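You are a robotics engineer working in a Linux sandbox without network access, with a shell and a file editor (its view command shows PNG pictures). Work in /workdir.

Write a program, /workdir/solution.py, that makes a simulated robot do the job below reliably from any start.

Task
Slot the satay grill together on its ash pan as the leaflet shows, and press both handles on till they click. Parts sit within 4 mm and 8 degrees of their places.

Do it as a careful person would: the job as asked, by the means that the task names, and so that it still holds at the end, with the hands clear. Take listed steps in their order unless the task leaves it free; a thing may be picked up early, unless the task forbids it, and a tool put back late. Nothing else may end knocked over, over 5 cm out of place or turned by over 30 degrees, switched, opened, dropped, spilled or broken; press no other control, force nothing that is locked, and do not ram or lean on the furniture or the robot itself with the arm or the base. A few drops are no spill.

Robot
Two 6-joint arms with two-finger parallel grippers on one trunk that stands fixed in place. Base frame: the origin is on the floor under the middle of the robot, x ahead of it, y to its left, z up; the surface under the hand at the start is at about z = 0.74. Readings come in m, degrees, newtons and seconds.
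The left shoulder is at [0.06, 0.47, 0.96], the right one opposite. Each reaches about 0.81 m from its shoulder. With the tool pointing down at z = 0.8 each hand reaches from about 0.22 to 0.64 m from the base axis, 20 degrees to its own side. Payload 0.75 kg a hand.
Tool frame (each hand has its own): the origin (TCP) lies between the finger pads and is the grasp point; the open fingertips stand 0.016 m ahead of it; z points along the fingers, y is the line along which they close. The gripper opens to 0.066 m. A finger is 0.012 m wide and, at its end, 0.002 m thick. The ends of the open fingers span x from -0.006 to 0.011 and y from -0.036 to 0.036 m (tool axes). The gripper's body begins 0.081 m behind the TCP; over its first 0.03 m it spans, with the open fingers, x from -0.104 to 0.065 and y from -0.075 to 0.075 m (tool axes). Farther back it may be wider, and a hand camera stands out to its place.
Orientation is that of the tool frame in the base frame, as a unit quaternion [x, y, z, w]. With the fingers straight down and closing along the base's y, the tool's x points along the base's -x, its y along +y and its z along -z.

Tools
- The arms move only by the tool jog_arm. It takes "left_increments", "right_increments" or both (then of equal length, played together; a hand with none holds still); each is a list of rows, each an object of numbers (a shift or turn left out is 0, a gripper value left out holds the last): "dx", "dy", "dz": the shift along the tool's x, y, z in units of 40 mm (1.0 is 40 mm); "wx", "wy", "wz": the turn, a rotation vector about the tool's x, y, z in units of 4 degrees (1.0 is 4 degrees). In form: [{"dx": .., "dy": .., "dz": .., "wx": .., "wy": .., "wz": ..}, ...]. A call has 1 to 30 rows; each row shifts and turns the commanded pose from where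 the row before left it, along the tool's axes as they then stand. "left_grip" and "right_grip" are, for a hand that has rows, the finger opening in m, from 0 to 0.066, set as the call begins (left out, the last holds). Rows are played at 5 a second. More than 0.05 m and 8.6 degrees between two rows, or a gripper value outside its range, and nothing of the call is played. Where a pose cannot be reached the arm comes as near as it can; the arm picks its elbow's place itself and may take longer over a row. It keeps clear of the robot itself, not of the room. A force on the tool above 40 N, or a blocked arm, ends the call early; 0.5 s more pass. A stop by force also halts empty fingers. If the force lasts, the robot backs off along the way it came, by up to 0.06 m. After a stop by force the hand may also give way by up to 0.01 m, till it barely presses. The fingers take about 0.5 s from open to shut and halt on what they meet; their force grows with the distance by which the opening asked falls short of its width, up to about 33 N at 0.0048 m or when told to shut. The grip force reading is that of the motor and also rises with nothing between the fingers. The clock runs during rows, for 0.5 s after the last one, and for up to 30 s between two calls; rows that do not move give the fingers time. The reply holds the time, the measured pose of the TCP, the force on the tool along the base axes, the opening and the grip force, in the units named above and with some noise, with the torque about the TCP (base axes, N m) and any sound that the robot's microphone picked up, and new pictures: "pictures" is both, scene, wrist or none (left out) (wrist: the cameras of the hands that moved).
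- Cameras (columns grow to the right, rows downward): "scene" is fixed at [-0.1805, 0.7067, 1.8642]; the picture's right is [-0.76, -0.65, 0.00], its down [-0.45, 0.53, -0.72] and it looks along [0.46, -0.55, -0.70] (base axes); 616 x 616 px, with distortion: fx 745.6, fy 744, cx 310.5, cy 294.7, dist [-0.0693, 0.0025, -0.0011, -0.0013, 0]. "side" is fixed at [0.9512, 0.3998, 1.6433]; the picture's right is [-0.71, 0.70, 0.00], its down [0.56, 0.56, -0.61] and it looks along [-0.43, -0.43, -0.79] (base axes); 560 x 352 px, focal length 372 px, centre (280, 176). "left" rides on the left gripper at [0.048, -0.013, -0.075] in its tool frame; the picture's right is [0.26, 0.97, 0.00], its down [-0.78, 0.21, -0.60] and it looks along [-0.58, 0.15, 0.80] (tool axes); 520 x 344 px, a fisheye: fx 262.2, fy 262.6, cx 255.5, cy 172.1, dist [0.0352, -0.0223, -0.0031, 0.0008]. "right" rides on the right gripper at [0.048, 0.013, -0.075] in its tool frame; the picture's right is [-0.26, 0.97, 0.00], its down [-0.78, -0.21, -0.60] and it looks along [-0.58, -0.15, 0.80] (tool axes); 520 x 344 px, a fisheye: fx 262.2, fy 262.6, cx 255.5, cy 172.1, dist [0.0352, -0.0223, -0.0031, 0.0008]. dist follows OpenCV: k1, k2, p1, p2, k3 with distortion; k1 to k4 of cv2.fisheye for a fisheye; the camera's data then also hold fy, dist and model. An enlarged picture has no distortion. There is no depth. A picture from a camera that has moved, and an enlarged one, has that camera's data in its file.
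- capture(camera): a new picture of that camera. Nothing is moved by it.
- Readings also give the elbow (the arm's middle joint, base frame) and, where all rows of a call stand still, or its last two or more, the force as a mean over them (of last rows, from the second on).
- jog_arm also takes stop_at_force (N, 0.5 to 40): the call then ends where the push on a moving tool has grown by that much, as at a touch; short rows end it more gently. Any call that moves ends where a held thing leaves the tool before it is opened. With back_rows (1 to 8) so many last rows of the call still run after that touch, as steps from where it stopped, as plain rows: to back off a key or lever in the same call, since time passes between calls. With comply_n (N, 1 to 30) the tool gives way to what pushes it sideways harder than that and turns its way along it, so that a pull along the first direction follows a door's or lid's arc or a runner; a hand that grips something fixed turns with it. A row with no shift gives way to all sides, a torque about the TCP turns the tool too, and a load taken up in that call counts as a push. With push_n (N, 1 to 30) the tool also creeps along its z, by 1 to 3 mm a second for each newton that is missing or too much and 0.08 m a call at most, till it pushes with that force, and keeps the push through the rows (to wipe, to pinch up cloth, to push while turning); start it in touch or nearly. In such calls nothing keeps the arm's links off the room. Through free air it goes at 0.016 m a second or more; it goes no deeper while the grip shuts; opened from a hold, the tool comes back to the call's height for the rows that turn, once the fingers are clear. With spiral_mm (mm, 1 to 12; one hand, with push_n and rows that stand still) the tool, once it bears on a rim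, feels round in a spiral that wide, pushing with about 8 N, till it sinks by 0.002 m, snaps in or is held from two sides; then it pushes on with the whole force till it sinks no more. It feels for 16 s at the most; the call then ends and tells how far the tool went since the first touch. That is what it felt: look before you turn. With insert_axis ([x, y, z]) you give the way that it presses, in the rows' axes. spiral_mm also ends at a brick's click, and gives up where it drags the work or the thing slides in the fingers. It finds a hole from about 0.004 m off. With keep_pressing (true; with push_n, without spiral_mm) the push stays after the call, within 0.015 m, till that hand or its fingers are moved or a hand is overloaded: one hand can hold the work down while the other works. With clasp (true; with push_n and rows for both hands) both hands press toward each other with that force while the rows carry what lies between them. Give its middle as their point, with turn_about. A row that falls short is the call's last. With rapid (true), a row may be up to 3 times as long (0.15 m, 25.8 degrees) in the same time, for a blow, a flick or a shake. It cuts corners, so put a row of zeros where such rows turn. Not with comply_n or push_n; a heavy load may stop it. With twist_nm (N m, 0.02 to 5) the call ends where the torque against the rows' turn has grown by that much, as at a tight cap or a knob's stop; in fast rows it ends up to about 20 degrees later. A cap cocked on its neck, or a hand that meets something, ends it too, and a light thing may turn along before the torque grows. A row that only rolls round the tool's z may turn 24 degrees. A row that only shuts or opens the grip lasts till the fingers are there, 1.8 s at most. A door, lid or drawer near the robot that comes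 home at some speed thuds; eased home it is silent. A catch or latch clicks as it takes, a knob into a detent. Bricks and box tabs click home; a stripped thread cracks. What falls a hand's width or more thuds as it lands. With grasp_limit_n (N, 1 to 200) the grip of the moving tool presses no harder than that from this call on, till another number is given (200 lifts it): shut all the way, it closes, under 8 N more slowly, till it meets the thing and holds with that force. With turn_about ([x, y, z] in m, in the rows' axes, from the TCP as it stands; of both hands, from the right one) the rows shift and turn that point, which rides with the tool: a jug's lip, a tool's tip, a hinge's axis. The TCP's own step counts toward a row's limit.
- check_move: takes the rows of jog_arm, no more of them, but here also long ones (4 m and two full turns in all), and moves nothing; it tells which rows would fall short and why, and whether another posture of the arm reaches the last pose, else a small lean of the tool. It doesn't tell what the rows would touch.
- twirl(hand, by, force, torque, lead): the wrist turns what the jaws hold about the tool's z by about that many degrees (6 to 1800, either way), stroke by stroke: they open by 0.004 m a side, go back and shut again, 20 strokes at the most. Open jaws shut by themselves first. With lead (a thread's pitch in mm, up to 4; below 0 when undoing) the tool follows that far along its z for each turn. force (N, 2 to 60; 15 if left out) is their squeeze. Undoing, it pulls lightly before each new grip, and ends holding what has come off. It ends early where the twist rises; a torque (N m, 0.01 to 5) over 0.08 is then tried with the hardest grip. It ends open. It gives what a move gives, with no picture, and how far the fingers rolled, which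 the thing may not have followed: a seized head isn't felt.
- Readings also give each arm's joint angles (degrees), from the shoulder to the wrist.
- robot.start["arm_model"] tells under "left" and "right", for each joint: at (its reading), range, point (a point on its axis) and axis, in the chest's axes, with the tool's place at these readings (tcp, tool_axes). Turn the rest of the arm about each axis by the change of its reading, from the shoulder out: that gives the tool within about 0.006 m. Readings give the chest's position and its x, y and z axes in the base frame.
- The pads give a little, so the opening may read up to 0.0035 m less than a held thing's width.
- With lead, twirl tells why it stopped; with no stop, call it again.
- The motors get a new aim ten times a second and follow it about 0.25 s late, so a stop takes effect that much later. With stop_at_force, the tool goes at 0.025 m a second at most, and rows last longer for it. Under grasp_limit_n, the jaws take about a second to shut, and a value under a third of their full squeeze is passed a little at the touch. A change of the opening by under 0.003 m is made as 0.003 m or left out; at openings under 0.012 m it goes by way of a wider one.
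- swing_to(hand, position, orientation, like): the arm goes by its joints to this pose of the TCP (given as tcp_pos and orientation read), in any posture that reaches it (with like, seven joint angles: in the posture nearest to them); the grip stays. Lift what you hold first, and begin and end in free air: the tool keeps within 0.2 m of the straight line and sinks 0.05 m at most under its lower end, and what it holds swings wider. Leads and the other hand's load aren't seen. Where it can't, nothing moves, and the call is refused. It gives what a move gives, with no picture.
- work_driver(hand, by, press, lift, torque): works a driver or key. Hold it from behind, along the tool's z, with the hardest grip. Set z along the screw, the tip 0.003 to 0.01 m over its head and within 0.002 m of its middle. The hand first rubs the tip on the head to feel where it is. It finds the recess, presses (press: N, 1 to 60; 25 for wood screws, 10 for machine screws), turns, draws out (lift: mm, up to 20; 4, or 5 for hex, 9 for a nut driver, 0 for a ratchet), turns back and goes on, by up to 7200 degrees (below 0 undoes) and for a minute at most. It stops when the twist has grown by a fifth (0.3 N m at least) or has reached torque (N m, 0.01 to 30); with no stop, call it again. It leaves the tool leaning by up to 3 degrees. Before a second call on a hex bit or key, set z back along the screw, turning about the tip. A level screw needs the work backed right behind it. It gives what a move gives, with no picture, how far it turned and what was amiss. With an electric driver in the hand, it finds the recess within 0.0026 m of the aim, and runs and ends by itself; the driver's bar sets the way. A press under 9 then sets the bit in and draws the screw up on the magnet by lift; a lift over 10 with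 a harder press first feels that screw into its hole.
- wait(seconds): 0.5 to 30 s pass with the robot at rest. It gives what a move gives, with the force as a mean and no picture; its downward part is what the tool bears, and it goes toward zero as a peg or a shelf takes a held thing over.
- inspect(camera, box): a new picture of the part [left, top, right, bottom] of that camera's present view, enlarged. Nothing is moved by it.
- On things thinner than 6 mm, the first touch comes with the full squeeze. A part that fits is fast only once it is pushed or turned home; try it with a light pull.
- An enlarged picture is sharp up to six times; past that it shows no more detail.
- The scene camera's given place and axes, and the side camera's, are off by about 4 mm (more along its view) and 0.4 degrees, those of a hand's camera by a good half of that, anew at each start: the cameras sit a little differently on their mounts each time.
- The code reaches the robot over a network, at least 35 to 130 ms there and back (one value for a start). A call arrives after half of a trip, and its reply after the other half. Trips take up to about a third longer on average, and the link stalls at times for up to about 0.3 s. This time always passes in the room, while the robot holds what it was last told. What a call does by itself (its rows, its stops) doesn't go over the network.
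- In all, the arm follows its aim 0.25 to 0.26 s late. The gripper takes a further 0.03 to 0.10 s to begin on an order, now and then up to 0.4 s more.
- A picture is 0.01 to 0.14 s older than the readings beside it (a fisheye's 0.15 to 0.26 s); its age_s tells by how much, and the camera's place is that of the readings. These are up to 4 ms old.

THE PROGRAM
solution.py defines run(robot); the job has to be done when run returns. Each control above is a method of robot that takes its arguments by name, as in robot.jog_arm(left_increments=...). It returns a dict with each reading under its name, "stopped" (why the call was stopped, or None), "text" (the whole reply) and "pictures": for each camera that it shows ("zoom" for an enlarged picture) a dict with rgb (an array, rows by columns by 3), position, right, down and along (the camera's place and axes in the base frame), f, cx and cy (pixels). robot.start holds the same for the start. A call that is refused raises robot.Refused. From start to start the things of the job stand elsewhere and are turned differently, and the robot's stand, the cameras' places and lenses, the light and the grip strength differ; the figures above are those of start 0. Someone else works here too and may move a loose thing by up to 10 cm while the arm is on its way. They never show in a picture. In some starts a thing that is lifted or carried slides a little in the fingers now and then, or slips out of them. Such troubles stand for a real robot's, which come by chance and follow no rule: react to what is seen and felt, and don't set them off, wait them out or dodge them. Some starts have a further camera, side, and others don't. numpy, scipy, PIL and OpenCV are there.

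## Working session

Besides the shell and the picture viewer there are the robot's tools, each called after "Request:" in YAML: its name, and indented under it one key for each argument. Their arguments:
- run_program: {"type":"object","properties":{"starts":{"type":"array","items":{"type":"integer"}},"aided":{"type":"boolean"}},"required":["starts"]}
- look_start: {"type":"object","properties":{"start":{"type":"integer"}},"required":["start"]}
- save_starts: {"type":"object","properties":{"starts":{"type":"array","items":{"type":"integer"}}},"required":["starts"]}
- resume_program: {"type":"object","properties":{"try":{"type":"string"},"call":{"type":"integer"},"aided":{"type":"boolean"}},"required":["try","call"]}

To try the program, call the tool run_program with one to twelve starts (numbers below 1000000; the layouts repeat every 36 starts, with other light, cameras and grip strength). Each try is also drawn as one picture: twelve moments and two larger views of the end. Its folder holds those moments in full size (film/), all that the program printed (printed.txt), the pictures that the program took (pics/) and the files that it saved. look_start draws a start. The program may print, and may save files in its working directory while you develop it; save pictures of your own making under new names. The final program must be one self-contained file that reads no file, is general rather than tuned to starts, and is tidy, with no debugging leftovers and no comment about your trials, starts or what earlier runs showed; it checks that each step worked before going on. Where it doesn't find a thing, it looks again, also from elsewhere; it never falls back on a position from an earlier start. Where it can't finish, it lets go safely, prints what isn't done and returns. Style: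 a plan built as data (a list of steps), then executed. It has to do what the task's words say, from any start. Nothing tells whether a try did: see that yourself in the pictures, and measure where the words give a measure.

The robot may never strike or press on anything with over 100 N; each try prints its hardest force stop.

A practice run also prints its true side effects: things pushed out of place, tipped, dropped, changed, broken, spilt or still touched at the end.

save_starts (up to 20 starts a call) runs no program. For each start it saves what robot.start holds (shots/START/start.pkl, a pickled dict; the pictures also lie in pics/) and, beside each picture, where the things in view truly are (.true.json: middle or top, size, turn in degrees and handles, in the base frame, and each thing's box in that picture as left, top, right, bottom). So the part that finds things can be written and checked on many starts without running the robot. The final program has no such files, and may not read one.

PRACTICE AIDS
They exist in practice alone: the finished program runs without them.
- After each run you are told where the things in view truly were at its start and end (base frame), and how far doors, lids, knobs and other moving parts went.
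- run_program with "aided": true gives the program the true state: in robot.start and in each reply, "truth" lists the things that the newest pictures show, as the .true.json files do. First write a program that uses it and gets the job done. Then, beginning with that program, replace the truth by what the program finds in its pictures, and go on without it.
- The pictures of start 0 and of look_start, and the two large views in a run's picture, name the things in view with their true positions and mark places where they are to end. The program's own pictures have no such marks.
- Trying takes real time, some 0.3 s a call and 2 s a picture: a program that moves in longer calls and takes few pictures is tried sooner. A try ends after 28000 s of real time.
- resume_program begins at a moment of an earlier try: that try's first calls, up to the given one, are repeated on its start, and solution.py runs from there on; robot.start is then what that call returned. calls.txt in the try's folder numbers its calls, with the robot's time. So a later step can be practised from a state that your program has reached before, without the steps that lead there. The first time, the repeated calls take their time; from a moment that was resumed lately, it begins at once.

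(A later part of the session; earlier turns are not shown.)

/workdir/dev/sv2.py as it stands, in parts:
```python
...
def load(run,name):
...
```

```bash
cd /workdir; cat src/40_arm.py src/50_cell.py
```

```text
# ------------------------------------------------------------------------------- arms

UPPER_ARM_END, FOREARM_LENGTH, HAND_LENGTH = np.array([0.0595, 0, 0.3]), 0.3, 0.1997
JOINT_RANGE = np.array([(-60, 110), (-60, 68), (20, 160), (-150, 150), (10, 123), (-172, 172)])
FULL_REACH, WIDE_OPEN = 0.603, 0.066
RESTING = np.array([15.0, -10, 100, 0, 85, 15])


class Servo:
    """Learns by how much each soft joint stays behind its command, from friction and from weight.

    The state is: the error of the commanded pose, the friction, a drifting rest and the give
    under a load (six numbers each), and the arm's own sag (four).
    """

    def __init__(self):
        self.state = np.r_[np.zeros(6), 0.15, 1.05, 0.4, 0.19, 0.22, 0.2, np.zeros(6),
                           0, 0.45, 0.2, 1.0, 0.6, 0.6, 2.8, 2.5, 1.1, 1.0]
        self.doubt = block_diag(spread((2, 2, 10), (1, 1, 0.2)), np.diag(np.r_[
            0.04, 0.15, 0.08, 0.05, 0.05, 0.05, np.full(6, 0.05), 0, 0.2, 0.15, 0.4, 0.4, 0.4, 0.5, 1.5, 0.5, 2.0] ** 2))

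    @staticmethod
    def terms(q, ways, load):
        """The matrix that gives command minus angle from the state, for joints that move these ways."""
        slant = np.sin(np.cumsum([q[1] + 11, q[2] - 11, q[4] * np.cos(q[3] * DEG)]) * DEG) * (-0.3, -0.3, -0.1)
        sag = np.zeros((6, 4))
        sag[[1, 1, 2, 4], range(4)] = slant[0] + slant[1], slant[2], slant[1], slant[2]
        return np.hstack([np.zeros((6, 6)), np.diag(ways), np.eye(6), np.diag(load), sag])

    def unsettle(self, degrees):
        self.doubt[12:18, 12:18] += np.diag(np.square(degrees * np.array([0.5, 2, 1, 1, 1, 1])))

    def lose_command(self):
        self.doubt[:6], self.doubt[:, :6] = 0, 0
        self.doubt[:6, :6] = spread(8, 1)

    def learn(self, terms, lead, aim):
        """Take in a measured lead, given how the joints follow the aim; gives the correction of the command."""
        noise = aim @ spread(0.6, 0.16) @ aim.T + 0.06 ** 2 * np.eye(len(lead))
        gain = self.doubt @ terms.T @ np.linalg.inv(terms @ self.doubt @ terms.T + noise)
        self.state += gain @ (lead - terms @ self.state)
        self.doubt -= gain @ terms @ self.doubt
        correction = twist(self.state[:6])
        self.state[:6] = 0
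        return correction


class Arm:
    """One arm: its kinematics, their calibration by its camera, and its moves."""

    def __init__(self, robot, name):
        self.robot, self.name, self.side = robot, name, 1 if name == "left" else -1
        start = robot.start
        self.shoulder = np.add(start["chest position"], start["arm_model"][name]["point"][1]).round(3)
        self.errors, self.sightings, self.trim = np.zeros(18), [], pose()
        self.error_prior = block_diag(np.diag(np.square([1.3, 0.6, 0.8, 3.5, 2, 2.5])), spread((12, 12, 5), 0.3), spread(0.7, 0.2))
        self.error_doubt = self.error_prior
        self.hand = Frame(pose(), shape=PALM, traced=False)
        self.tips = [Frame(pose(), self.hand, FINGER_TIPS[s]) for s in SIGNS]
        self.gripper = [self.hand] + self.tips + [Frame(pose(), tip, FINGER_ROOTS[s], traced=False)
                                                  for s, tip in zip(SIGNS, self.tips)]
        self.links = [Frame(pose(), shape=shape, traced=False) for shape in (UPPER_ARM, FOREARM)]
        self.held, self.servo = None, Servo()
        self.read(start)
        self.command = self.chain(self.joints)[-1]
        self.anchor = pose(self.command[:3, 3])
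        self.camera = Frame(inverse(self.command) @ camera_pose(start["pictures"][name]), self.hand)

    # Kinematics, as the motors have them and as they truly are.

    def chain(self, q):
        upper = turn(Z, -self.side * q[0]) @ turn(Y, q[1])
        lower = upper @ turn(Y, q[2]) @ turn(Z, -self.side * q[3])
        hand = lower @ turn(Y, q[4]) @ turn(Z, -self.side * q[5])
        elbow = self.shoulder + upper @ UPPER_ARM_END
        tcp = elbow + FOREARM_LENGTH * lower[:, 2] + HAND_LENGTH * hand[:, 2]
        return pose(self.shoulder, upper), pose(elbow, lower), pose(tcp, hand)

    def solve(self, T):
        """Joint angles for one pose of the tool, or for a stack of them."""
        x, y, z = (T[..., :3, 3] - HAND_LENGTH * T[..., :3, 2] - self.shoulder).T
        a, b, c = np.linalg.norm(UPPER_ARM_END), FOREARM_LENGTH, np.sqrt(x * x + y * y + z * z)
        crook = np.arctan2(UPPER_ARM_END[0], UPPER_ARM_END[2])
        rise, bend = np.arccos(np.clip([(a * a + c * c - b * b) / (2 * a * c), (c * c - a * a - b * b) / (2 * a * b)], -1, 1))
        heading, pitch = np.arctan2(y, x), np.arccos(z / c) - rise
        forearm = Rotation.from_euler("ZY", np.stack([heading, pitch + bend], -1)).as_matrix()
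        u, v, w = (forearm.swapaxes(-1, -2) @ T[..., :3, :3]).T
        return np.stack([-self.side * heading, pitch - crook, bend + crook, -self.side * np.arctan2(w[1], w[0]),
                         np.arccos(np.clip(w[2], -1, 1)), -self.side * np.arctan2(v[2], -u[2])], -1) / DEG

    def stand(self, errors):
        return pose(self.shoulder) @ twist(errors[6:12]) @ pose(-self.shoulder)

    def modelled(self, q, errors):
        return self.stand(errors) @ self.chain(q + errors[:6])[-1] @ twist(errors[12:])

    def motor_pose(self, T):
        return inverse(self.trim @ self.stand(self.errors)) @ T @ inverse(twist(self.errors[12:]))

    def joints_for(self, T):
        return self.solve(self.motor_pose(T)) - self.errors[:6]

    def stretch(self, T):
        """Distance from the shoulder to the wrist with the tool at T."""
        T = self.motor_pose(T)
        return np.linalg.norm(T[..., :3, 3] - HAND_LENGTH * T[..., :3, 2] - self.shoulder, axis=-1)

    def strain(self, T):
        """How awkward it is to hold the tool at T; inf where the arm cannot."""
        stretch, q = self.stretch(T), self.joints_for(T)
        room = np.minimum(q - JOINT_RANGE[:, 0], JOINT_RANGE[:, 1] - q).min(-1)
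        strain = (np.maximum(stretch - 0.565, 0) / 0.018) ** 3 + (np.maximum(18 - room, 0) / 9) ** 3
        return np.where((stretch > FULL_REACH - 3 * MM) | (room < 2), np.inf, strain)

    def posture(self, q, opening):
        """Set the arm's frames to these joint angles and this opening of the fingers."""
        for link, T in zip(self.links, self.chain(q + self.errors[:6])):
            link.local = self.stand(self.errors) @ T
        self.hand.local = self.trim @ self.modelled(q, self.errors)
        for s, tip in zip(SIGNS, self.tips):
            tip.local = pose(Y * s * opening / 2)

    def sensitivity(self, q):
        back = inverse(self.modelled(q, self.errors))
        moves = np.array([back @ self.modelled(q, self.errors + 1e-6 * e) for e in np.eye(len(self.errors))])
        return moves[:, [0, 1, 2, 2, 0, 1], [3, 3, 3, 1, 2, 0]].T / 1e-6

    def doubt(self):
        J = self.sensitivity(self.joints)
        return J @ self.error_doubt @ J.T + spread(0.8, 0.15)

    def calibrate(self):
        """Take the hand's pose as it was just seen, and fit the arm's errors to all such sightings."""
        self.sightings = self.sightings[:10] + self.sightings[10:][-25:] + [(self.joints, self.hand.local, self.hand.doubt)]
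        for _ in range(3 if len(self.sightings) < 6 else 1):
            total = np.linalg.inv(self.error_prior)
            pull = -total @ self.errors
            for q, seen, doubt in self.sightings:
                J, miss = self.sensitivity(q), untwist(inverse(self.modelled(q, self.errors)) @ seen)
                weight = np.linalg.inv(doubt + spread(0.5, 0.08))
                if len(self.sightings) >= 6:
                    weight /= np.sqrt(1 + miss @ weight @ miss / 12)
                total, pull = total + J.T @ weight @ J, pull + J.T @ weight @ miss
            self.error_doubt = np.linalg.inv(total)
            self.errors = self.errors + self.error_doubt @ pull

    def believe_sighting(self):
        """Let small moves from here on start from the hand's pose as it was just seen."""
        self.trim = self.hand.local @ inverse(self.modelled(self.joints, self.errors))

    # Readings and moves.

    def read(self, reply):
        """Take the joint angles from a reply, sharpened by the tool's pose, which is read more finely."""
        q = np.delete(reply[self.name + "_joint angles"], 2).astype(float)
        told = pose(reply[self.name + "_tcp_pos"], Rotation.from_quat(reply[self.name + "_orientation"]).as_matrix())
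        back = inverse(self.chain(q)[-1])
        J = np.array([untwist(back @ self.chain(q + 0.01 * e)[-1]) / 0.01 for e in np.eye(6)]).T
        weight = np.linalg.inv(spread(0.12, 0.04))
        self.joints = q + np.linalg.solve(J.T @ weight @ J + np.eye(6) / 0.035 ** 2, J.T @ weight @ untwist(back @ told))
        self.opening, self.reply = reply[self.name + "_width"], reply
        self.posture(self.joints, self.opening)

    def send(self, commands, **options):
        """Play commanded joint angles, one for each row. Gives the reason if the robot stopped."""
        rows, poses = [], [self.command]
        for q in commands:
            start, goal = poses[-1], self.chain(q)[-1]
            count = int(max(np.divide(gap(start, goal), (0.048, 8.3)))) + 1
            for k in range(count):
                poses.append(blend(start, goal, (k + 1) / count))
                step = untwist(inverse(poses[-2]) @ poses[-1]) / np.repeat([0.04, 4 * DEG], 3)
                rows.append(dict(zip(("dx", "dy", "dz", "wx", "wy", "wz"), step.round(7).tolist())))
        if "grip" in options:
            options[self.name + "_grip"] = float(options.pop("grip"))
        for first in range(0, len(rows), 30):
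            self.read(self.robot.jog_arm(**{self.name + "_increments": rows[first:first + 30]}, **options))
            if self.reply["stopped"]:
                self.command = self.chain(self.joints)[-1]
                self.anchor = pose(self.command[:3, 3])
                self.servo.lose_command()
                return self.reply["stopped"]
        self.command = poses[-1]
        return None

    def terms(self, q, ways):
        """The servo model's terms, with the torques that it takes to bear what the hand holds."""
        load = np.zeros(6)
        if self.held:
            upper, lower, hand = self.chain(q)
            axes = [Z, upper[:3, 1], upper[:3, 1], -self.side * lower[:3, 2], lower[:3, 1], -self.side * hand[:3, 2]]
            pivots = [self.shoulder] * 2 + [lower[:3, 3]] + [apply(hand, -HAND_LENGTH * Z)] * 3
            levers = apply(hand @ self.held.local, self.held.shape.middle) - pivots
            load = np.cross(axes, levers)[:, 2] * WEIGHTS[self.held.kind]
        return self.servo.terms(q, ways, load)

    def follow(self, path, free=True, **options):
        """Run through joint angles, one set for each row, leading each joint by what it stays behind.

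        In free air, the outcome teaches the servo model.
        """
        before, commands, ways = self.joints, [], np.zeros(6)
        for q, last in zip(path, [before, *path]):
            ways = np.clip(ways + (q - last) / (0.05, 0.04, 0.1, 0.15, 0.15, 0.2), -1, 1)
            commands.append(q + self.terms(q, ways) @ self.servo.state)
        stopped = self.send(commands + commands[-1:], **options)
        self.servo.unsettle(0.01 + 0.008 * np.sqrt(np.abs(self.joints - before)))
        if free and not stopped:
            terms, commanded = self.terms(self.joints, ways), self.solve(self.command)
            nudges = np.array([twist(e) for e in np.eye(6) * 1e-5])
            terms[:, :6] = (commanded - self.solve(self.anchor @ nudges @ inverse(self.anchor) @ self.command)).T / 1e-5
            aim = (commanded - self.solve(self.command @ nudges)).T / 1e-5
            moved = self.joints - before
            telling = (np.abs(ways) == 1) & ((np.abs(moved) > 0.1) | ((path[-1] - self.joints) * ways > 0.06))
            correction = self.servo.learn(terms[telling], (commanded - self.joints)[telling], aim[telling])
            self.command = self.anchor @ correction @ inverse(self.anchor) @ self.command
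        return stopped

    def rest(self, rows=1, **options):
        """Command the joints to where they are, so that they neither creep nor push."""
        return self.send([self.joints + self.terms(self.joints, np.zeros(6)) @ self.servo.state] * rows, **options)

    def line(self, goal, pace):
        """Joint angles along the straight way to a pose, at about pace metres a row."""
        start = self.hand.pose
        distance, angle = gap(start, goal)
        return [self.joints_for(blend(start, goal, share)) for share in eased(max(distance, angle / 200) / pace)]


def eased(rows):
    """Shares of a way for a move of about so many rows that starts and ends gently."""
    count = int(np.ceil(rows + min(rows, 2)))
    speed = np.minimum(np.minimum(np.arange(count) + 1, (count - 0.6 - np.arange(count)) * 0.8), 2)
    return np.cumsum(speed) / speed.sum() if count else np.ones(1)


def clearance(movers, others, enough=0.03):
    """The least distance between two sets of bodies, looked at up to enough."""
    least = enough
    others = [(b.shape, b.pose) for b in others]
    boxes = np.array([apply(T, shape.box) for shape, T in others])
    lows, highs = boxes.min(1), boxes.max(1)
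    for mover in movers:
        T = mover.pose
        box = apply(T, mover.shape.box)
        for k in np.flatnonzero(np.maximum(lows - box.max(0), box.min(0) - highs).max(1) < least):
            between = inverse(others[k][1]) @ T
            for one, other, M in ((mover.shape, others[k][0], between), (others[k][0], mover.shape, inverse(between))):
                points = apply(M, one.skin)
                points = points[((points > other.low - enough) & (points < other.high + enough)).all(1)]
                least = min(least, other.outside(points).min(initial=enough))
    return least


# --------------------------------------------------------------------- the work place

def tool_pose(place, heading=0, lean=0, spin=0):
    """The tool pointing down, leant forward towards a heading, and spun about its own axis."""
    return pose(place, turn(Z, heading) @ turn(Y, 180 - lean) @ turn(Z, spin))


# Hand poses for the calibration: along the board, height, heading, lean, spin and opening.
SURVEY = [(0.25, 0.22, 0, 0, 0, 0.066), (0.22, 0.20, 45, 5, 45, 0.04), (0.14, 0.20, 85, 30, 100, 0.02),
          (0.05, 0.20, 50, 40, 150, 0.066), (0.08, 0.19, 0, 30, 70, 0.03), (0.06, 0.19, 30, 10, -10, 0.066)]
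# Poses of a hand's camera that show the origin a little above the picture's middle, clear of the fingers.
VIEWPOINTS = np.array([tool_pose((0, 0, 0), heading, lean, spin) @ pose(-distance * Z) @ turned(X, -10)
                       for heading in range(0, 360, 20) for lean in (10, 28, 45, 62)
                       for spin in range(0, 360, 45) for distance in (0.21, 0.28, 0.36)])


class Cell:
    """The robot, the things in front of it, and the means to look at them and to move among them."""

    def __init__(self, robot):
        self.robot = robot
        self.arms = [Arm(robot, name) for name in HANDS]
        self.cameras = {name: Frame(camera_pose(picture), doubt=spread(5, 0.4))
                        for name, picture in robot.start["pictures"].items() if name not in HANDS}
        self.fixed_cameras = list(self.cameras)
        self.cameras.update({arm.name: arm.camera for arm in self.arms})
        self.lenses = {name: View(robot.start["pictures"][name], frame) for name, frame in self.cameras.items()}
        self.board = Frame(pose((0.5, 0, BOARD_TOP)), shape=BOARD)
        self.pan = Frame(pose((*np.multiply(NEST, MM), 0)), self.board, PAN)
        self.table, self.keep_out = (Frame(pose(), self.board, shape, traced=False) for shape in (TABLE, KEEP_OUT))
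        self.leaflet = Frame(pose((0.19, 0, TABLE.high[2])), self.board, LEAFLET, traced=False)
        self.parts = [Frame(pose((x * MM, y * MM, 0), turn(Z, yaw)), self.board, SHAPES[kind], kind=kind)
                      for kind, x, y, yaw in RACKS]

    def other(self, arm):
        return self.arms[1 - self.arms.index(arm)]

    def things(self):
        return [self.board, self.pan, self.table, self.keep_out, self.leaflet] + self.parts

    def limbs(self):
        return [body for arm in self.arms for body in arm.gripper + arm.links]

    def bodies(self):
        return self.things() + self.limbs()

    # Pictures.

    def picture(self, camera):
        return View(self.robot.capture(camera=camera)["pictures"][camera], self.cameras[camera])

    def close_up(self, camera, centre, radius):
        """An enlarged picture of the ball around centre, cut from inside the camera's view."""
        lens = self.lenses[camera]
        half = lens.focal[0] * np.arctan(radius / np.linalg.norm(centre - lens.frame.pose[:3, 3]))
        half = np.clip(half, lens.size[0] / 12, lens.size[1] * (0.42 if lens.fisheye else 0.49))
        room = lens.size / 2 * (np.array([0.75, 0.9]) if lens.fisheye else 1) - half
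        middle = np.clip(lens.project(centre), lens.size / 2 - room, lens.size / 2 + room)
        box = np.r_[middle - half, middle + half].astype(int).tolist()
        return View(self.robot.inspect(camera=camera, box=box)["pictures"]["zoom"], lens.frame)

    # Calibration.

    def find_board(self):
        """Find the board in the fixed cameras, then set those cameras right by it."""
        views, found = [self.picture(name) for name in self.fixed_cameras], []
        for x, y, yaw in itertools.product(np.arange(0.40, 0.65, 0.04), np.arange(-0.18, 0.16, 0.04), (0,)):
            self.board.local, self.board.doubt = pose((x, y, BOARD_TOP), turn(Z, yaw)), spread((15, 15, 1), (0.2, 0.2, 2))
            found.append((fit(views[:1], self.bodies(), [self.board], guesses=4), self.board.local))
        best = max(found, key=lambda f: f[0])[1]
        self.board.local = pose((*best[:2, 3], BOARD_TOP), turn(Z, np.arctan2(best[1, 0], best[0, 0]) / DEG))
        for name, view in zip(self.fixed_cameras, views):
            view.frame.doubt = spread(10, 0.6)
            fit([view], self.bodies(), [view.frame], self.things(), guesses=30)
        if views[0].match < 0.4:
            raise Trouble("the kitting board is not in sight")
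        for name, view in zip(self.fixed_cameras, views):
            closer = [self.close_up(name, apply(self.board.pose, (0, y, 0.02)), 0.2) for y in (-0.28, 0, 0.28)]
            view.frame.doubt = spread(4, 0.2)
            fit(closer, self.bodies(), [view.frame], self.things())
            log('fixed camera', name, [(round(v.seen), round(v.match, 2)) for v in [view] + closer])
        self.find_leaflet(views)

    def find_leaflet(self, views):
        """Find where the leaflet stands behind the board, so as to keep clear of it."""
        others, found = [body for body in self.bodies() if body is not self.leaflet], []
        for x, y in itertools.product((0.2, 0.25), np.arange(-0.16, 0.17, 0.04)):
            trial = Frame(pose((x, y, TABLE.high[2])), self.board, LEAFLET, spread((20, 20, 2), (0.2, 0.5, 6)))
            found.append((fit(views, others + [trial], [trial]), trial.local))
        self.leaflet.local = max(found, key=lambda f: f[0])[1]
        log('leaflet', mmdeg(untwist(self.leaflet.local)))

    def calibrate(self, arm):
        """Learn the camera's seat from the fingers, and the arm's errors from views of the board."""
        shots = []
        for y, height, heading, lean, spin, opening in SURVEY:
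            place = apply(self.board.pose, (-0.08, arm.side * y, height))
            tries = (tool_pose(place + share * (arm.shoulder - place) * (1, 1, 0), -arm.side * heading, lean, -arm.side * spin)
                     for share in np.arange(0, 0.5, 0.02))
            self.travel(arm, arm.joints_for(next(T for T in tries if arm.stretch(T) < 0.57)), grip=opening)
            shots.append((arm.joints, arm.opening, self.picture(arm.name)))
        arm.camera.doubt = spread(2, 0.25)
        for q, opening, view in shots * 2:
            arm.posture(q, opening)
            arm.camera.doubt = arm.camera.doubt + spread(0.1, 0.005)
            fit([view], arm.gripper, [arm.camera])
        log('mount', arm.name, arm.camera.local[:3, 3] / MM, [round(v.match, 2) for _, _, v in shots])

        def sight(shot):
            arm.joints, opening, view = shot
            arm.posture(arm.joints, opening)
            arm.hand.doubt = arm.doubt() + spread(1.5, 0.3)
            return fit([view], self.bodies(), [arm.hand], self.things(), guesses=60, rounds=5)

        for shot in sorted(shots, key=sight, reverse=True):
            sight(shot)
            log('  sight', round(shot[2].seen), round(shot[2].match, 2), mmdeg(untwist(inverse(arm.modelled(arm.joints, arm.errors)) @ arm.hand.local)))
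            if shot[2].match > 0.55:
                arm.calibrate()
        arm.read(arm.reply)
        log('errors', arm.errors[:6], mmdeg(arm.errors[6:12]), mmdeg(arm.errors[12:]))
        if len(arm.sightings) < 3:
            raise Trouble(f"the {arm.name} hand's camera does not make out the board")

    # Moving among the things.

    def room(self, arm, q, opening=None, ignore=(), enough=0.03):
        """The clearance that the arm and its load would have at these joint angles."""
        other = self.other(arm)
        movers = arm.gripper + arm.links + ([arm.held] if arm.held else [])
        arm.posture(q, arm.opening if opening is None else opening)
        least = clearance([b for b in movers if b not in ignore],
                          [b for b in self.things() + other.gripper + other.links if b not in movers and b not in ignore], enough)
        arm.posture(arm.joints, arm.opening)
        return least

    def route(self, arm, goal, ignore=(), margin=0.025):
        """Rows of joint angles that lead to the goal clear of everything, or None."""
        ends = [(arm.chain(q)[-1], self.room(arm, q, ignore=ignore)) for q in (arm.joints, goal)]
        if ends[1][1] < 0:
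            return None

        def leg(a, b):
            marks = [arm.chain(a + (b - a) * share)[-1] for share in np.linspace(0, 1, 7)]
            rows = 6 * max(max(np.divide(gap(A, B), (0.042, 7.5))) for A, B in zip(marks, marks[1:]))
            return [a + (b - a) * share for share in eased(rows)] if rows > 1e-6 else []

        def clear(q):
            T = arm.chain(q)[-1]
            needed = min([margin] + [room - MM + 0.1 * max(gap(T, end)[0] - 0.03, 0) for end, room in ends])
            return self.room(arm, q, ignore=ignore, enough=margin + MM) >= needed

        lifts = sorted(itertools.product((0, 7, 15, 28), repeat=2), key=sum)
        up = np.array([0, -1, 0, 0, 0.3, 0])
        detours = [[arm.joints + up * a, goal + up * b] for a, b in lifts]
        detours += [[a, np.r_[RESTING[:5], (a[5] + b[5]) / 2], b] for a, b in detours]
        for stations in detours:
            stations = [arm.joints, *np.clip(stations, *JOINT_RANGE.T), goal]
            path = [q for a, b in zip(stations, stations[1:]) for q in leg(a, b)] or [goal]
            if all(clear(q) and clear((q + last) / 2) for q, last in zip(path, [arm.joints] + path)):
                return path
        return None

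    def travel(self, arm, goal, **options):
        """Go to joint angles through free air; the other arm makes way if it has to."""
        for _ in range(4):
            path = self.route(arm, goal)
            other = self.other(arm)
            if path is None and np.abs(other.joints - RESTING)[:3].max() > 5:
                other.follow(self.route(other, np.r_[RESTING[:5], other.joints[5]]) or [other.joints])
                path = self.route(arm, goal)
            if path is None:
                raise Trouble(f"the {arm.name} arm finds no free way")
            stopped = arm.follow(path, **options)
            log('travel', arm.name, len(path), 'err', arm.joints - goal, stopped or '')
            if not stopped:
                return
        raise Trouble(f"the {arm.name} arm is held up")

    def glide(self, arm, goal, pace=0.012, within=1.2 * MM, point=(0, 0, 0), **options):
        """Move straight through free air till a point that rides with the tool is where it should be."""
        for k in range(6):
            stopped = arm.follow(arm.line(goal, pace), **options)
            miss = gap(arm.hand.pose @ pose(point), goal @ pose(point))
            if miss[0] < within and miss[1] < 600 * within:
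                break
        log('glide', arm.name, k + 1, 'miss %.2f mm %.2f deg' % (miss[0] / MM, miss[1]), stopped or '')

    def aim_camera(self, arm, points, dislike, postures=()):
        """Bring an arm's camera to where it sees these points, from a direction that is little disliked.

        The arm keeps clear of the given postures of the other one. Tells whether it found such a place.
        """
        other, centre = self.other(arm), (points.min(0) + points.max(0)) / 2
        eyes = np.concatenate([pose(centre) @ VIEWPOINTS, [arm.camera.pose]])
        tools, offsets = eyes @ inverse(arm.camera.local), eyes[:, :3, 3] - centre
        joints = arm.joints_for(tools)
        costs = (arm.strain(tools) + 8 * np.linalg.norm(offsets, axis=1) + dislike(unit(offsets))
                 + np.sqrt(np.abs(joints - arm.joints).max(1) / 150))
        best, choice, free = np.inf, None, 0
        for k in np.argsort(costs)[:300]:
            if costs[k] >= best or free > 30:
                break
            rooms = []
            for q in [*postures, other.joints]:
                other.posture(q, other.opening)
                rooms.append(self.room(arm, joints[k], WIDE_OPEN) if min(rooms, default=1) >= 0.03 else 0)
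            if min(rooms) >= 0.03:
                arm.posture(joints[k], WIDE_OPEN)
                cost, free = costs[k] + 6 * (1 - visible(self.lenses[arm.name], self.bodies(), points).mean()), free + 1
                arm.posture(arm.joints, arm.opening)
                if cost < best:
                    best, choice = cost, k
        log('aim', arm.name, best, free, offsets[choice] if choice is not None else None)
        if choice is not None and (choice < len(VIEWPOINTS) or arm.opening < WIDE_OPEN - 4 * MM):
            self.travel(arm, joints[choice])
            if arm.opening < WIDE_OPEN - 4 * MM:
                arm.rest(2, grip=WIDE_OPEN)
        return choice is not None
```

```bash
cd /workdir; cat src/60_grips.py dev/lib.py dev/devrun.py dev/e4.py dev/e5.py dev/t6.py dev/mont.py
```

```text
# ------------------------------------------------------------------------------ grips

Grips = namedtuple("Grips", "poses widths costs")
FINGERTIP, FINGER_HALF_WIDTH = np.array([3, 0, 16.5]) * MM, 6.0
# The gripper as balls in the tool's x-z plane: x, z and radius.
BALLS = np.array([(3, 9, 9), (0, -15, 17), (0, -48, 30), (0, -95, 42), (48, -90, 30), (-72, -114, 42),
                  (0, -160, 40), (0, -205, 48)]) * MM


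def face_grips(shape, points):
    """Grips on a plate's faces at these points, from every side on which its edge is near."""
    for (x, z), lean in itertools.product(points, range(-180, 180, 10)):
        T = tool_pose((x * MM, 0, z * MM), 0, lean)
        tip, behind = shape.outside(apply(T, np.outer((13, -42), Z * MM))).min(1)
        if tip < 0.1 * MM and behind > 2.5 * MM:
            yield T, 3, 0


def tip_grips(points, leans, heading, width, cost=0.0):
    """Grips that bring the lower corner of the fingertips to the height of these points."""
    for (x, z), lean in itertools.product(points, leans):
        height = z + FINGER_HALF_WIDTH * abs(np.sin(lean * DEG))
        yield tool_pose((x * MM, 0, height * MM), heading, lean) @ pose(-FINGERTIP * Z), width, cost


def end_grips(shape, width, cost):
    """Grips on both ends of a block, from all round."""
    for lean in range(-180, 180, 15):
        yield tool_pose(shape.middle, 90, lean) @ pose(-12 * MM * Z), width, cost


def collect(kind, *lists):
    """Each grip with the hand either way round. It costs the more, the harder the part's weight turns it."""
    rows = [(T @ flip @ pose(-FINGERTIP * X), width * MM, cost)
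            for T, width, cost in itertools.chain(*lists) for flip in HALF_TURNS]
    poses, widths, costs = map(np.array, zip(*rows))
    offsets = (poses @ pose(8 * MM * Z))[:, 0, 3]
    return Grips(poses, widths, costs + (offsets * (WEIGHTS[kind] + 1) / 0.13) ** 2)


def mirrored(*points):
    return sorted({(s * x, z) for x, z in points for s in SIGNS})


GRIPS = {kind: collect(kind, *lists) for kind, lists in {
    "end plate": [face_grips(SHAPES["end plate"], mirrored((0, 93), (9, 93), (31, 64), (52, 28), (0, 11)))],
    "dividing plate": [face_grips(SHAPES["dividing plate"], mirrored((0, 52), (15, 52), (31, 52), (52, 28), (0, 11)))],
    "side plate": [face_grips(SHAPES["side plate"], mirrored((0, 55), (18, 57), (36, 55), (54, 57), (72, 55)))],
    "grate": [tip_grips([(0, 28)], range(-50, 51, 5), 0, 4), tip_grips([(0, 29)], range(-50, 51, 5), 90, 28, 1.0)],
    "bar": [tip_grips(mirrored((0, 1.4), (14, 1.4), (28, 1.4), (48, 1.4)), range(-56, 57, 8), 0, 8)],
    "handle": [tip_grips([(0, 6)], range(-48, 49, 6), 0, 22), end_grips(SHAPES["handle"], 60, 4.0)],
}.items()}


def way_out(tools):
    """The direction nearest to straight up in which open fingers come off a part."""
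    across = tools[..., :3, 1]
    return unit(Z - across * across[..., 2:] - 0.05 * tools[..., :3, 2] * np.abs(across[..., 2:]))


def crowding(first, second):
    """For each pair out of two stacks of grips on one part, how much the two hands are in each other's way."""
    a, b = (np.einsum("nij,bj->nbi", poses[:, :3], np.c_[np.insert(BALLS[:, :2], 1, 0, 1), np.ones(len(BALLS))])
            for poses in (first, second))
    room = np.min([cdist(a[:, i], b[:, j]) - BALLS[i, 2] - BALLS[j, 2]
                   for i, j in itertools.product(range(len(BALLS)), repeat=2)], 0)
    return np.where(room > 6 * MM, (12 * MM / np.maximum(room, MM)) ** 2, np.inf)


Hold = namedtuple("Hold", "arm part where grip width opening")


class Holds:
    """What it costs one arm to hold a part at each of some poses (rows) by each of some grips (columns).

    At first only the arm's reach is counted. Whether the hand has room is checked on demand.
    """

    def __init__(self, cell, arm, part, grips, places, surcharges, rises):
        self.cell, self.arm, self.part, self.grips, self.places = cell, arm, part, grips, np.array(places)
        tools = (self.places[:, None] @ grips.poses).reshape(-1, 4, 4)
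        raised = tools.copy()
        raised[:, :3, 3] += way_out(tools) * np.repeat(rises * np.ones(len(places)), len(grips.poses))[:, None]
        lowest = (tools[:, 2, [0, 2]] @ BALLS[:, :2].T - BALLS[:, 2])[:, 3:].min(1) + tools[:, 2, 3] - BOARD_TOP
        costs = np.maximum(arm.strain(tools), arm.strain(raised)) + 1.5 * (1 + tools[:, 2, 2])
        costs += np.where(lowest > 0, np.maximum(1 - lowest / 0.06, 0) * 2, np.inf)
        self.costs = costs.reshape(len(places), -1) + np.reshape(surcharges, (-1, 1)) + grips.costs / 2
        self.openings = {}

    def confirm(self, row, column):
        """Tells whether this cost already takes the room into account; from now on it does."""
        if (row, column) in self.openings:
            return True
        cell, arm, place, width = self.cell, self.arm, self.places[row], self.grips.widths[column]
        q = arm.joints_for(place @ self.grips.poses[column])
        bulk = [body for body in arm.gripper + arm.links if body not in arm.tips]
        gone = [self.part] + cell.other(arm).gripper + cell.other(arm).links
        self.openings[row, column], surcharge = None, np.inf
        room = min(cell.room(arm, q, min(width + 14 * MM, WIDE_OPEN), gone + arm.tips, 15 * MM), clearance(
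            [Frame(self.grips.poses[column], shape=PALM)], [Frame(pose(), shape=self.part.shape)]))
        if room > 4 * MM:
            for play, least, price in ((22, 0.7, 0), (14, 0.7, 0.4), (9, 0.7, 1.2), (5, 0.5, 4), (4, -2, 12)):
                opening = min(width + play * MM, WIDE_OPEN)
                if cell.room(arm, q, opening + play * MM / 4, gone + bulk, 2 * MM) > least * MM:
                    self.openings[row, column], surcharge = opening, price + (6 * MM / room) ** 2
                    break
        self.costs[row, column] += surcharge
        return False

    def best(self, column):
        return self, self.costs[:, column].argmin(), column

    def hold(self, row, column):
        return Hold(self.arm, self.part, self.places[row], self.grips.poses[column], self.grips.widths[column],
                    self.openings[row, column])


# Ways to get a part from its source to its seat. Each gives its least cost and the holds along it.

def directly(source, seat):
    costs = source.costs.min(0) + seat.costs.min(0)
    return costs.min(), [source.best(costs.argmin()), seat.best(costs.argmin())]


def hand_to_hand(source, crowded, seat):
    costs = source.costs.min(0)[:, None] + crowded + seat.costs.min(0)
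    first, second = np.unravel_index(costs.argmin(), costs.shape)
    return costs.min() + 2.5, [source.best(first), seat.best(second)]


def by_the_board(source, down, up, seat):
    there, onward = source.costs.min(0) + down.costs, up.costs + seat.costs.min(0)
    costs = there.min(1) + onward.min(1)
    spot = costs.argmin()
    first, second = there[spot].argmin(), onward[spot].argmin()
    return costs.min() + 2.5, [source.best(first), (down, spot, first), (up, spot, second), seat.best(second)]


def cheapest(ways):
    """The holds along the cheapest of these ways, each given as a function and its arguments."""
    queue = [(0, k) for k in range(len(ways))]
    while queue and queue[0][0] < 80:
        _, k = heapq.heappop(queue)
        cost, entries = ways[k][0](*ways[k][1:])
        if cost < 80 and (not queue or cost <= queue[0][0]) and all(table.confirm(*at) for table, *at in entries[::-1]):
            log('way', ways[k][0].__name__, round(cost, 1), [(t.arm.name[0], int(r), round(t.costs[r, c], 1), int(np.degrees(np.arccos(-(t.places[r] @ t.grips.poses[c])[2, 2]))), (t.grips.poses[c][[0, 2], 3] / MM).round().tolist(), round(t.grips.widths[c] / MM), round(t.openings[r, c] / MM), len(t.openings)) for t, r, c in entries])
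            return [table.hold(*at) for table, *at in entries]
        heapq.heappush(queue, (cost, k))
    return None


import os
os.environ['OPENBLAS_NUM_THREADS']='1'
import glob,json,pickle,time,sys
for _f in sorted(glob.glob('/workdir/src/*.py')): exec(compile(open(_f).read(),_f,'exec'))
np.set_printoptions(legacy='1.25',suppress=True,precision=2,linewidth=170)
from mont import mont
def loadpic(f):
    f=f[:-4] if f.endswith('.png') else f
    j=json.load(open(f+'.json'));j['rgb']=cv2.imread(f+'.png')[:,:,::-1].copy();return j
def overlay(view,bodies,s=2,wanted=None):
    im=cv2.resize(view.rgb[:,:,::-1].astype(np.uint8),None,fx=s,fy=s,interpolation=cv2.INTER_CUBIC)
    t=trace(view,bodies,wanted or [b for b in bodies if b.traced],4)
    if t is None: return im
    o,m=search(view,t,np.full(len(t.body),4.));ok=((np.abs(o)<1.0)&(m>0.15)).any(1)
    for p,k in zip(t.pixel,ok): cv2.circle(im,tuple((((p+.5)*s-.5)*16).astype(int)),int(8*s),(0,255,0) if k else (0,0,255),-1,cv2.LINE_AA,4)
    return im
def mmdeg(v): return np.r_[v[:3]/MM,v[3:]/DEG]
TABLE_=Shape(table=[block((-215,400),(-560,700),(-30,-10))])
def truth_scene(truth):
    b=[t for t in truth if 'board' in t['name']][0]['centre']
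    board=Frame(pose((b[0],b[1],0.75)),shape=BOARD,kind='board')
    B=[board,Frame(pose(),board,TABLE_,traced=False,kind='table'),Frame(pose((0.015,0,0)),board,PAN,kind='pan')]
    for k,x,y,yaw in RACKS: B.append(Frame(pose((x*MM,y*MM,0),turn(Z,yaw)),board,SHAPES[k],kind=k))
    for t in truth:
        k=t['name'].split()[-1]
        if k in('grate','bar','handle') and t['tilt']==0:
            B.append(Frame(pose((*t['centre'][:2],t['foot_top_z'][0]),turn(Z,t['yaw']+(0 if k=='grate' else 90))),None,SHAPES[k],kind=k))
    return B
MOUNT0={'left':pose(np.array([47.67,-12.38,-74.8])*MM,Rotation.from_rotvec([-31.15,-23.98,72.44],degrees=True).as_matrix()),'right':pose(np.array([47.57,12.63,-75.0])*MM,Rotation.from_rotvec([-25.68,-33.37,100.8],degrees=True).as_matrix())}
def loadlog(run):
    """log with file names of the pictures filled in"""
    L=pickle.load(open(f'/workdir/runs/{run}/log.pkl','rb'));F={c:iter(sorted(glob.glob(f'/workdir/runs/{run}/pics/*_{c}.png'),key=lambda f:int(os.path.basename(f).split('_')[0]))) for c in('left','right','scene','side','zoom')}
    for n,k,d in L:
        for c,p in d['pictures'].items(): p['file']=next(F[c])
    return L
exec(open('/workdir/dev/devrun.py').read())
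# dev wrapper: exec'd after lib; logging + recording
_t0=time.time();_R=[None]
def log(*a):
    r=_R[0];print(f'[{len(r.log)-1 if r else 0} {time.time()-_t0:.0f}s]',*a,flush=True)
class Rec:
    def __init__(s,robot):
        s.r=robot;s.log=[('start',{},s.strip(robot.start))];s.start=robot.start;s.Refused=robot.Refused;_R[0]=s
    def strip(s,r):
        d=dict(r);d['pictures']={k:{a:b for a,b in v.items() if a!='rgb'} for k,v in r.get('pictures',{}).items()};return d
    def __getattr__(s,n):
        if n.startswith('__'): raise AttributeError(n)
        f=getattr(s.r,n)
        def g(**k):
            t=time.time();r=f(**k);d=s.strip(r);d['wall']=time.time()-t;s.log.append((n,k,d));return r
        return g
    def save(s): pickle.dump(s.log,open('log.pkl','wb'))
def snap(name,views,bodies,wanted=None):
    if _R[0] is None: return
    ims=[overlay(v,bodies,1.25,wanted) for v in views];mont(ims,f'o{len(_R[0].log)-1:04d}_{name}.jpg'.replace(' ','_'),len(ims),650,0.75)
def wrap(main):
    def run(robot):
        import traceback
        r=Rec(robot)
        try: main(r)
        except Exception: traceback.print_exc(file=sys.stdout)
        r.save();print('\n'*3000)
    return run
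class _P(pickle.Pickler):
    def persistent_id(s,o):
        if isinstance(o,Rec): return ('robot',)
        if isinstance(o,Shape): return ('shape',_shapes().index(o))
        if isinstance(o,np.ndarray) and o.ndim==3 and o.dtype==np.float32 and o.shape[2]==3 and o.shape[0]>300: return ('img',cv2.imencode('.png',o.astype(np.uint8))[1].tobytes())
class _U(pickle.Unpickler):
    def persistent_load(s,p):
        return _R[0] if p[0]=='robot' else _shapes()[p[1]] if p[0]=='shape' else cv2.imdecode(np.frombuffer(p[1],np.uint8),1).astype('f')
def _shapes(): return [*SHAPES.values(),PAN,BOARD,TABLE,KEEP_OUT,*FINGER_TIPS.values(),*FINGER_ROOTS.values(),PALM,FOREARM,UPPER_ARM,LEAFLET]
def dump(o,f):
    with open(f,'wb') as h:_P(h).dump(o)
def undump(f): return _U(open(f,'rb')).load()
import sys;sys.path.insert(0,'/workdir/dev')
from lib import *
def main(robot):
    c=Cell(robot);L,R=c.arms;c.board.local=pose((0.5,0,0.75))
    for a in c.arms: c.travel(a,RESTING)
    c.find_board();log(c.board.local[:3,3])
    for a in c.arms: c.calibrate(a);c.travel(a,RESTING)
    c.travel(R,R.joints_for(tool_pose(apply(c.pan.pose,(-0.13,-0.05,0.17)),55,25)))
    def look(name,p):
        ctr=apply(p.pose,(0,0,0.04));vs=[c.picture('left'),c.close_up('right',ctr,0.13),c.close_up('scene',ctr,0.13)]
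        for a in c.arms:a.hand.doubt=a.doubt()
        p.doubt=spread(3,3);T0=p.local;H0=L.hand.local;fit(vs,c.bodies(),[L.hand,R.hand,p],guesses=40)
        log(name,'w',L.opening,L.reply['left_finger_force'],L.reply['left_force'],'inhand',mmdeg(untwist(inverse(G)@inverse(p.pose)@L.hand.pose)),'hand',mmdeg(untwist(inverse(H0)@L.hand.local)),round(p.seen),round(p.match,2));snap(name,vs,c.bodies());L.believe_sighting()
    for p,G,seat in((c.parts[0],tool_pose((0,0,0.094),0,20),pose((0,0.1,0.004))),(c.parts[3],tool_pose((0.018,0,0.058),180,30),None)):
        T=p.pose@G;log('strain',L.strain(T))
        c.travel(L,L.joints_for(T@pose(-0.045*Z)),grip=0.03);c.glide(L,T);L.rest(2);look('open',p)
        L.rest(5,grip=0);p.attach(L.hand);L.held=p;look('closed',p);log(L.reply['text'])
        c.glide(L,shifted(T,0.04*Z));L.rest(3);look('lifted',p)
        H=pose(apply(c.pan.pose,(-0.08,0.12,0.2)),T[:3,:3]);c.travel(L,L.joints_for(H));look('hover',p)
        for ax,an in((X,12),(X,-12),(Y,-30),(Y,0)):
            c.glide(L,H@turned(ax,an),0.03,0.003);look(f'tilt{an}',p)
        S=c.pan.pose@seat if seat is not None else c.board.pose@pose((0.052,0.29,0),turn(Z,90))
        c.travel(L,L.joints_for(shifted(S,0.035*Z)@inverse(p.local)));L.rest();look('above',p)
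        c.glide(L,shifted(S,0.021*Z)@inverse(p.local),point=p.local[:3,3]);L.rest();look('near',p);log('rel',mmdeg(untwist(inverse(S)@p.pose)))
        for z in (14,8,2,-3,-10,-20):
            L.follow(L.line(shifted(S,z*MM*Z)@inverse(p.local),0.003),free=False);log(z,mmdeg(untwist(inverse(S)@p.pose)),L.reply['left_force'])
        L.rest(2);look('down',p);L.rest(3,grip=0.02);p.attach(c.board);L.held=None;c.glide(L,L.hand.pose@pose(-0.04*Z));look('released',p);log('rel',mmdeg(untwist(inverse(S)@p.pose)))
run=wrap(main)
import sys;sys.path.insert(0,'/workdir/dev')
from lib import *
def main(robot):
    c=Cell(robot);L,R=c.arms
    for a in c.arms: c.travel(a,RESTING)
    c.find_board();log(c.board.local[:3,3]*1000)
    c.calibrate(R)
    views=[]
    for x,y in((-0.1,-0.21),(0.08,-0.21),(0.08,-0.38),(-0.1,-0.38)):
        ctr=apply(c.board.pose,(x,y,0.01));pts=ctr+np.array([(a,b,0) for a in np.linspace(-.1,.1,5) for b in np.linspace(-.1,.1,5)])
        c.aim_camera(R,pts,lambda d:4*(1-d[:,2]));R.rest()
        v=c.picture('right');R.hand.doubt=R.doubt();fit([v],c.bodies(),[R.hand],c.things());log(v.seen,v.match);views.append(v.frozen(c.limbs()))
    c.travel(R,RESTING)
    for x,y in((-0.1,-0.21),(0.08,-0.21),(0.08,-0.38),(-0.1,-0.38)):
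        for n in c.fixed_cameras: views.append(c.close_up(n,apply(c.board.pose,(x,y,0.01)),0.16).frozen(c.limbs()))
    dump((c,views,robot.capture(camera='scene')['truth']),'survey.pkl')
run=wrap(main)
import sys;sys.path.insert(0,'/workdir/dev')
from lib import *
for st in sys.argv[2:]:
    c,V,tr=undump(f'/workdir/runs/007_start{st}/survey.pkl');print('start',st,len(V));tr=tr+[t for t in pickle.load(open(f'/workdir/runs/007_start{st}/log.pkl','rb'))[0][2]['truth'] if 'board' in t['name']]
    c.leaflet=Frame(pose(),c.board,LEAFLET,traced=False);c.find_leaflet([c.lenses[n] for n in c.fixed_cameras]);sc=[v for v in V[4:] if gap(v.frame.pose,c.cameras['scene'].pose)[0]<.01]
    for k,v in enumerate(V): v.frame.doubt=spread(1.5,.3) if k<4 else spread(.7,.01)
    V={'a':V,'s':sc,'h':V[:4]+sc}[sys.argv[1]]
    for kind,n in(('grate',2),('handle',2),('bar',5)):
        t=time.time();h=Hunt(kind,V,c.things(),apply(c.board.pose,(-.23,-.53,-.012)),apply(c.board.pose,(.27,-.05,.05)));t1=time.time()-t
        for k in range(n+3):
            p=h.next()
            if p:
                c.parts.append(p);m=apply(p.pose,p.shape.middle);q=min(tr,key=lambda q:np.linalg.norm(q['centre']-m));m=m-c.board.pose[:3,3]+[*[t for t in tr if 'board' in t['name']][0]['centre'][:2],.75];q=min(tr,key=lambda q:np.linalg.norm(q['centre']-m));print('       ',q['name'],(m-q['centre'])/MM,'tilt',q['tilt'],np.degrees(np.arcsin(p.pose[2,:2])))
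            if p and kind=='handle': print('SLOT',np.array([[slot_shade(v,c.things(),p.shape.spun(p.pose,r)) for v in V] for r in ROLLS]).round(2).tolist())
            if k>=n-1 and sum(p.kind==kind for p in c.parts)>=n: break
        print(kind,sum(p.kind==kind for p in c.parts),round(t1,1),round(time.time()-t,1))
import sys,cv2,numpy as np
def mont(files,out,cols=3,size=616,gamma=0.7):
    ims=[]
    for f in files:
        im=cv2.imread(f) if isinstance(f,str) else f
        s=size/max(im.shape[:2]);im=cv2.resize(im,None,fx=s,fy=s,interpolation=cv2.INTER_AREA if s<1 else cv2.INTER_CUBIC)
        ims.append(im)
    h=max(i.shape[0] for i in ims);w=max(i.shape[1] for i in ims)
    ims=[np.pad(i,((0,h-i.shape[0]),(0,w-i.shape[1]),(0,0))) for i in ims]
    while len(ims)%cols: ims.append(np.zeros_like(ims[0]))
    o=np.vstack([np.hstack(ims[i:i+cols]) for i in range(0,len(ims),cols)])
    cv2.imwrite(out,(255*(o/255.)**gamma).astype(np.uint8))
if __name__=='__main__':
    mont(sys.argv[4:],sys.argv[1],int(sys.argv[2]),int(sys.argv[3]))
```

View /workdir/v/leaf.png

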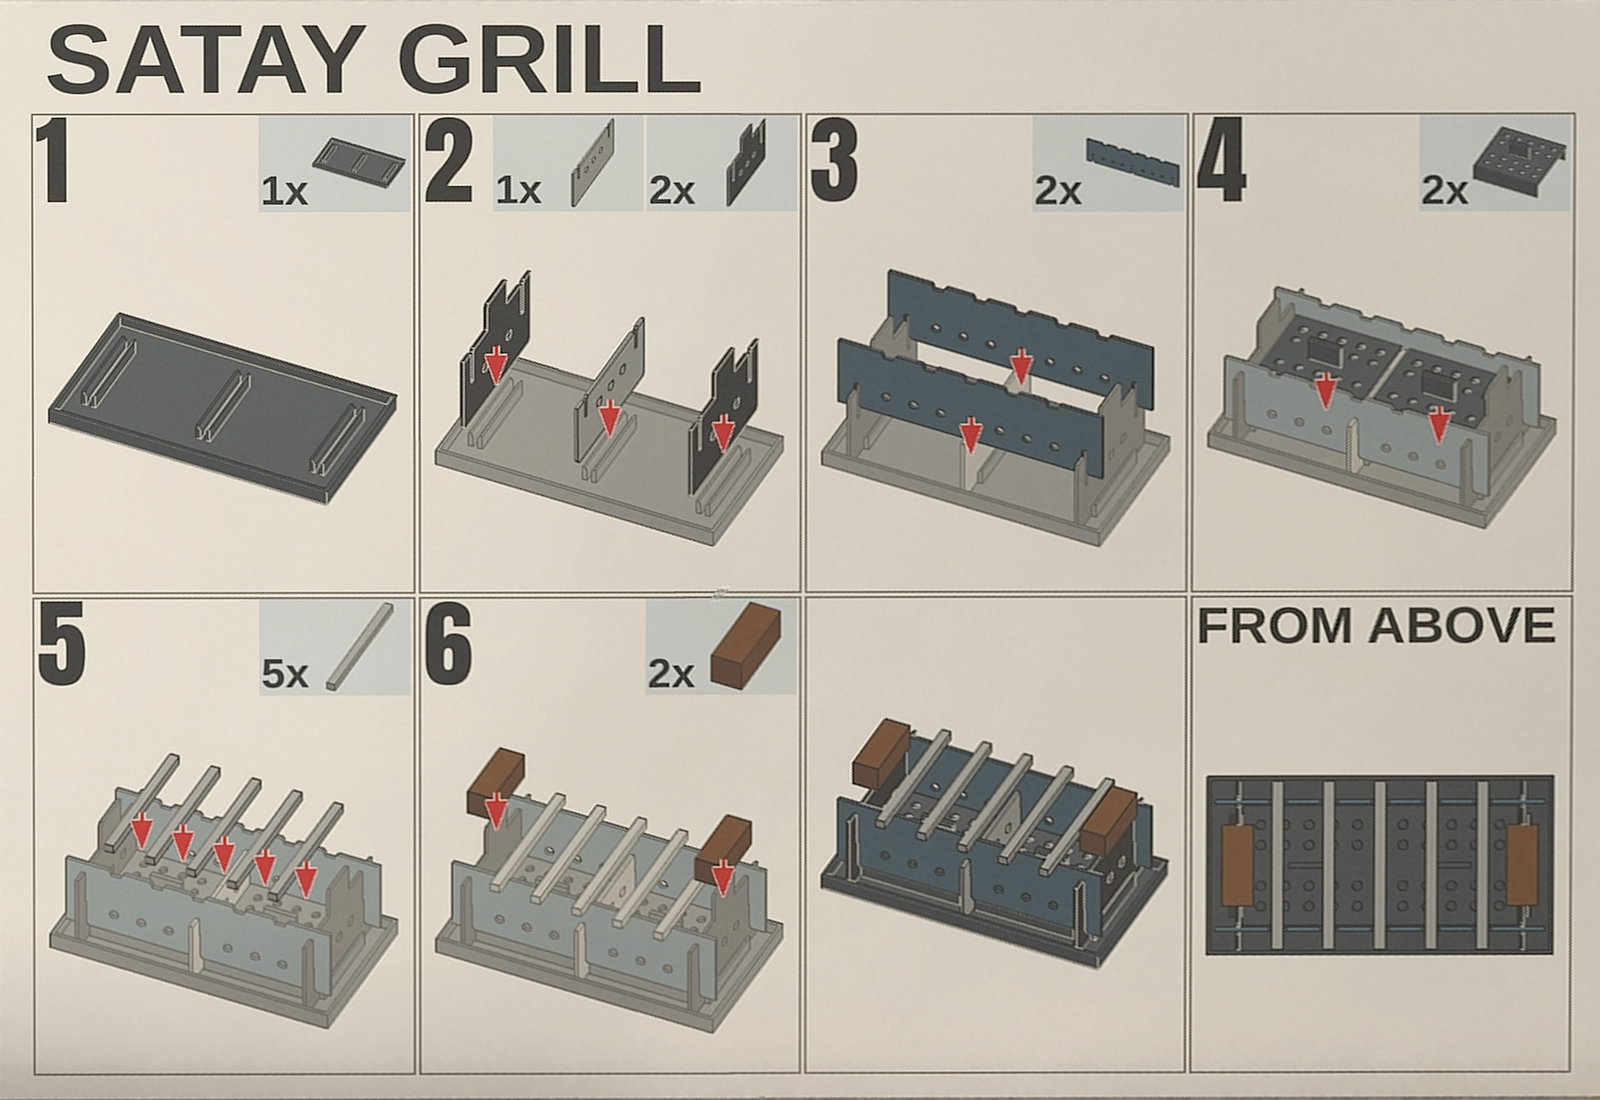

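```bash
cd /workdir; python3 -c "
import json
for t in json.load(open('shots/0/pics/000_scene.true.json')): print(t)
" 2>/dev/null | cut -c1-420 || ls shots/0 shots/0/pics; ls shots/0/* | head -20; ls runs/006_start0 | head -40
```

```text
time_s
things
shots/0/start.pkl

shots/0/pics:
000_left.json
000_left.png
000_left.true.json
000_right.json
000_right.png
000_right.true.json
000_scene.json
000_scene.png
000_scene.true.json
000_side.json
000_side.png
000_side.true.json
calls.txt
film
film.png
log.pkl
o0046_open.jpg
o0050_closed.jpg
o0059_lifted.jpg
o0063_hover.jpg
o0067_tilt12.jpg
o0071_tilt-12.jpg
o0075_tilt-30.jpg
o0079_tilt0.jpg
o0084_above.jpg
o0093_near.jpg
o0103_down.jpg
o0112_released.jpg
o0121_open.jpg
o0125_closed.jpg
o0134_lifted.jpg
o0138_hover.jpg
o0142_tilt12.jpg
o0146_tilt-12.jpg
o0150_tilt-30.jpg
o0154_tilt0.jpg
o0159_above.jpg
o0168_near.jpg
o0178_down.jpg
o0185_released.jpg
pics
printed.txt
solution.py
```

View /workdir/runs/006_start0/o0093_near.jpg

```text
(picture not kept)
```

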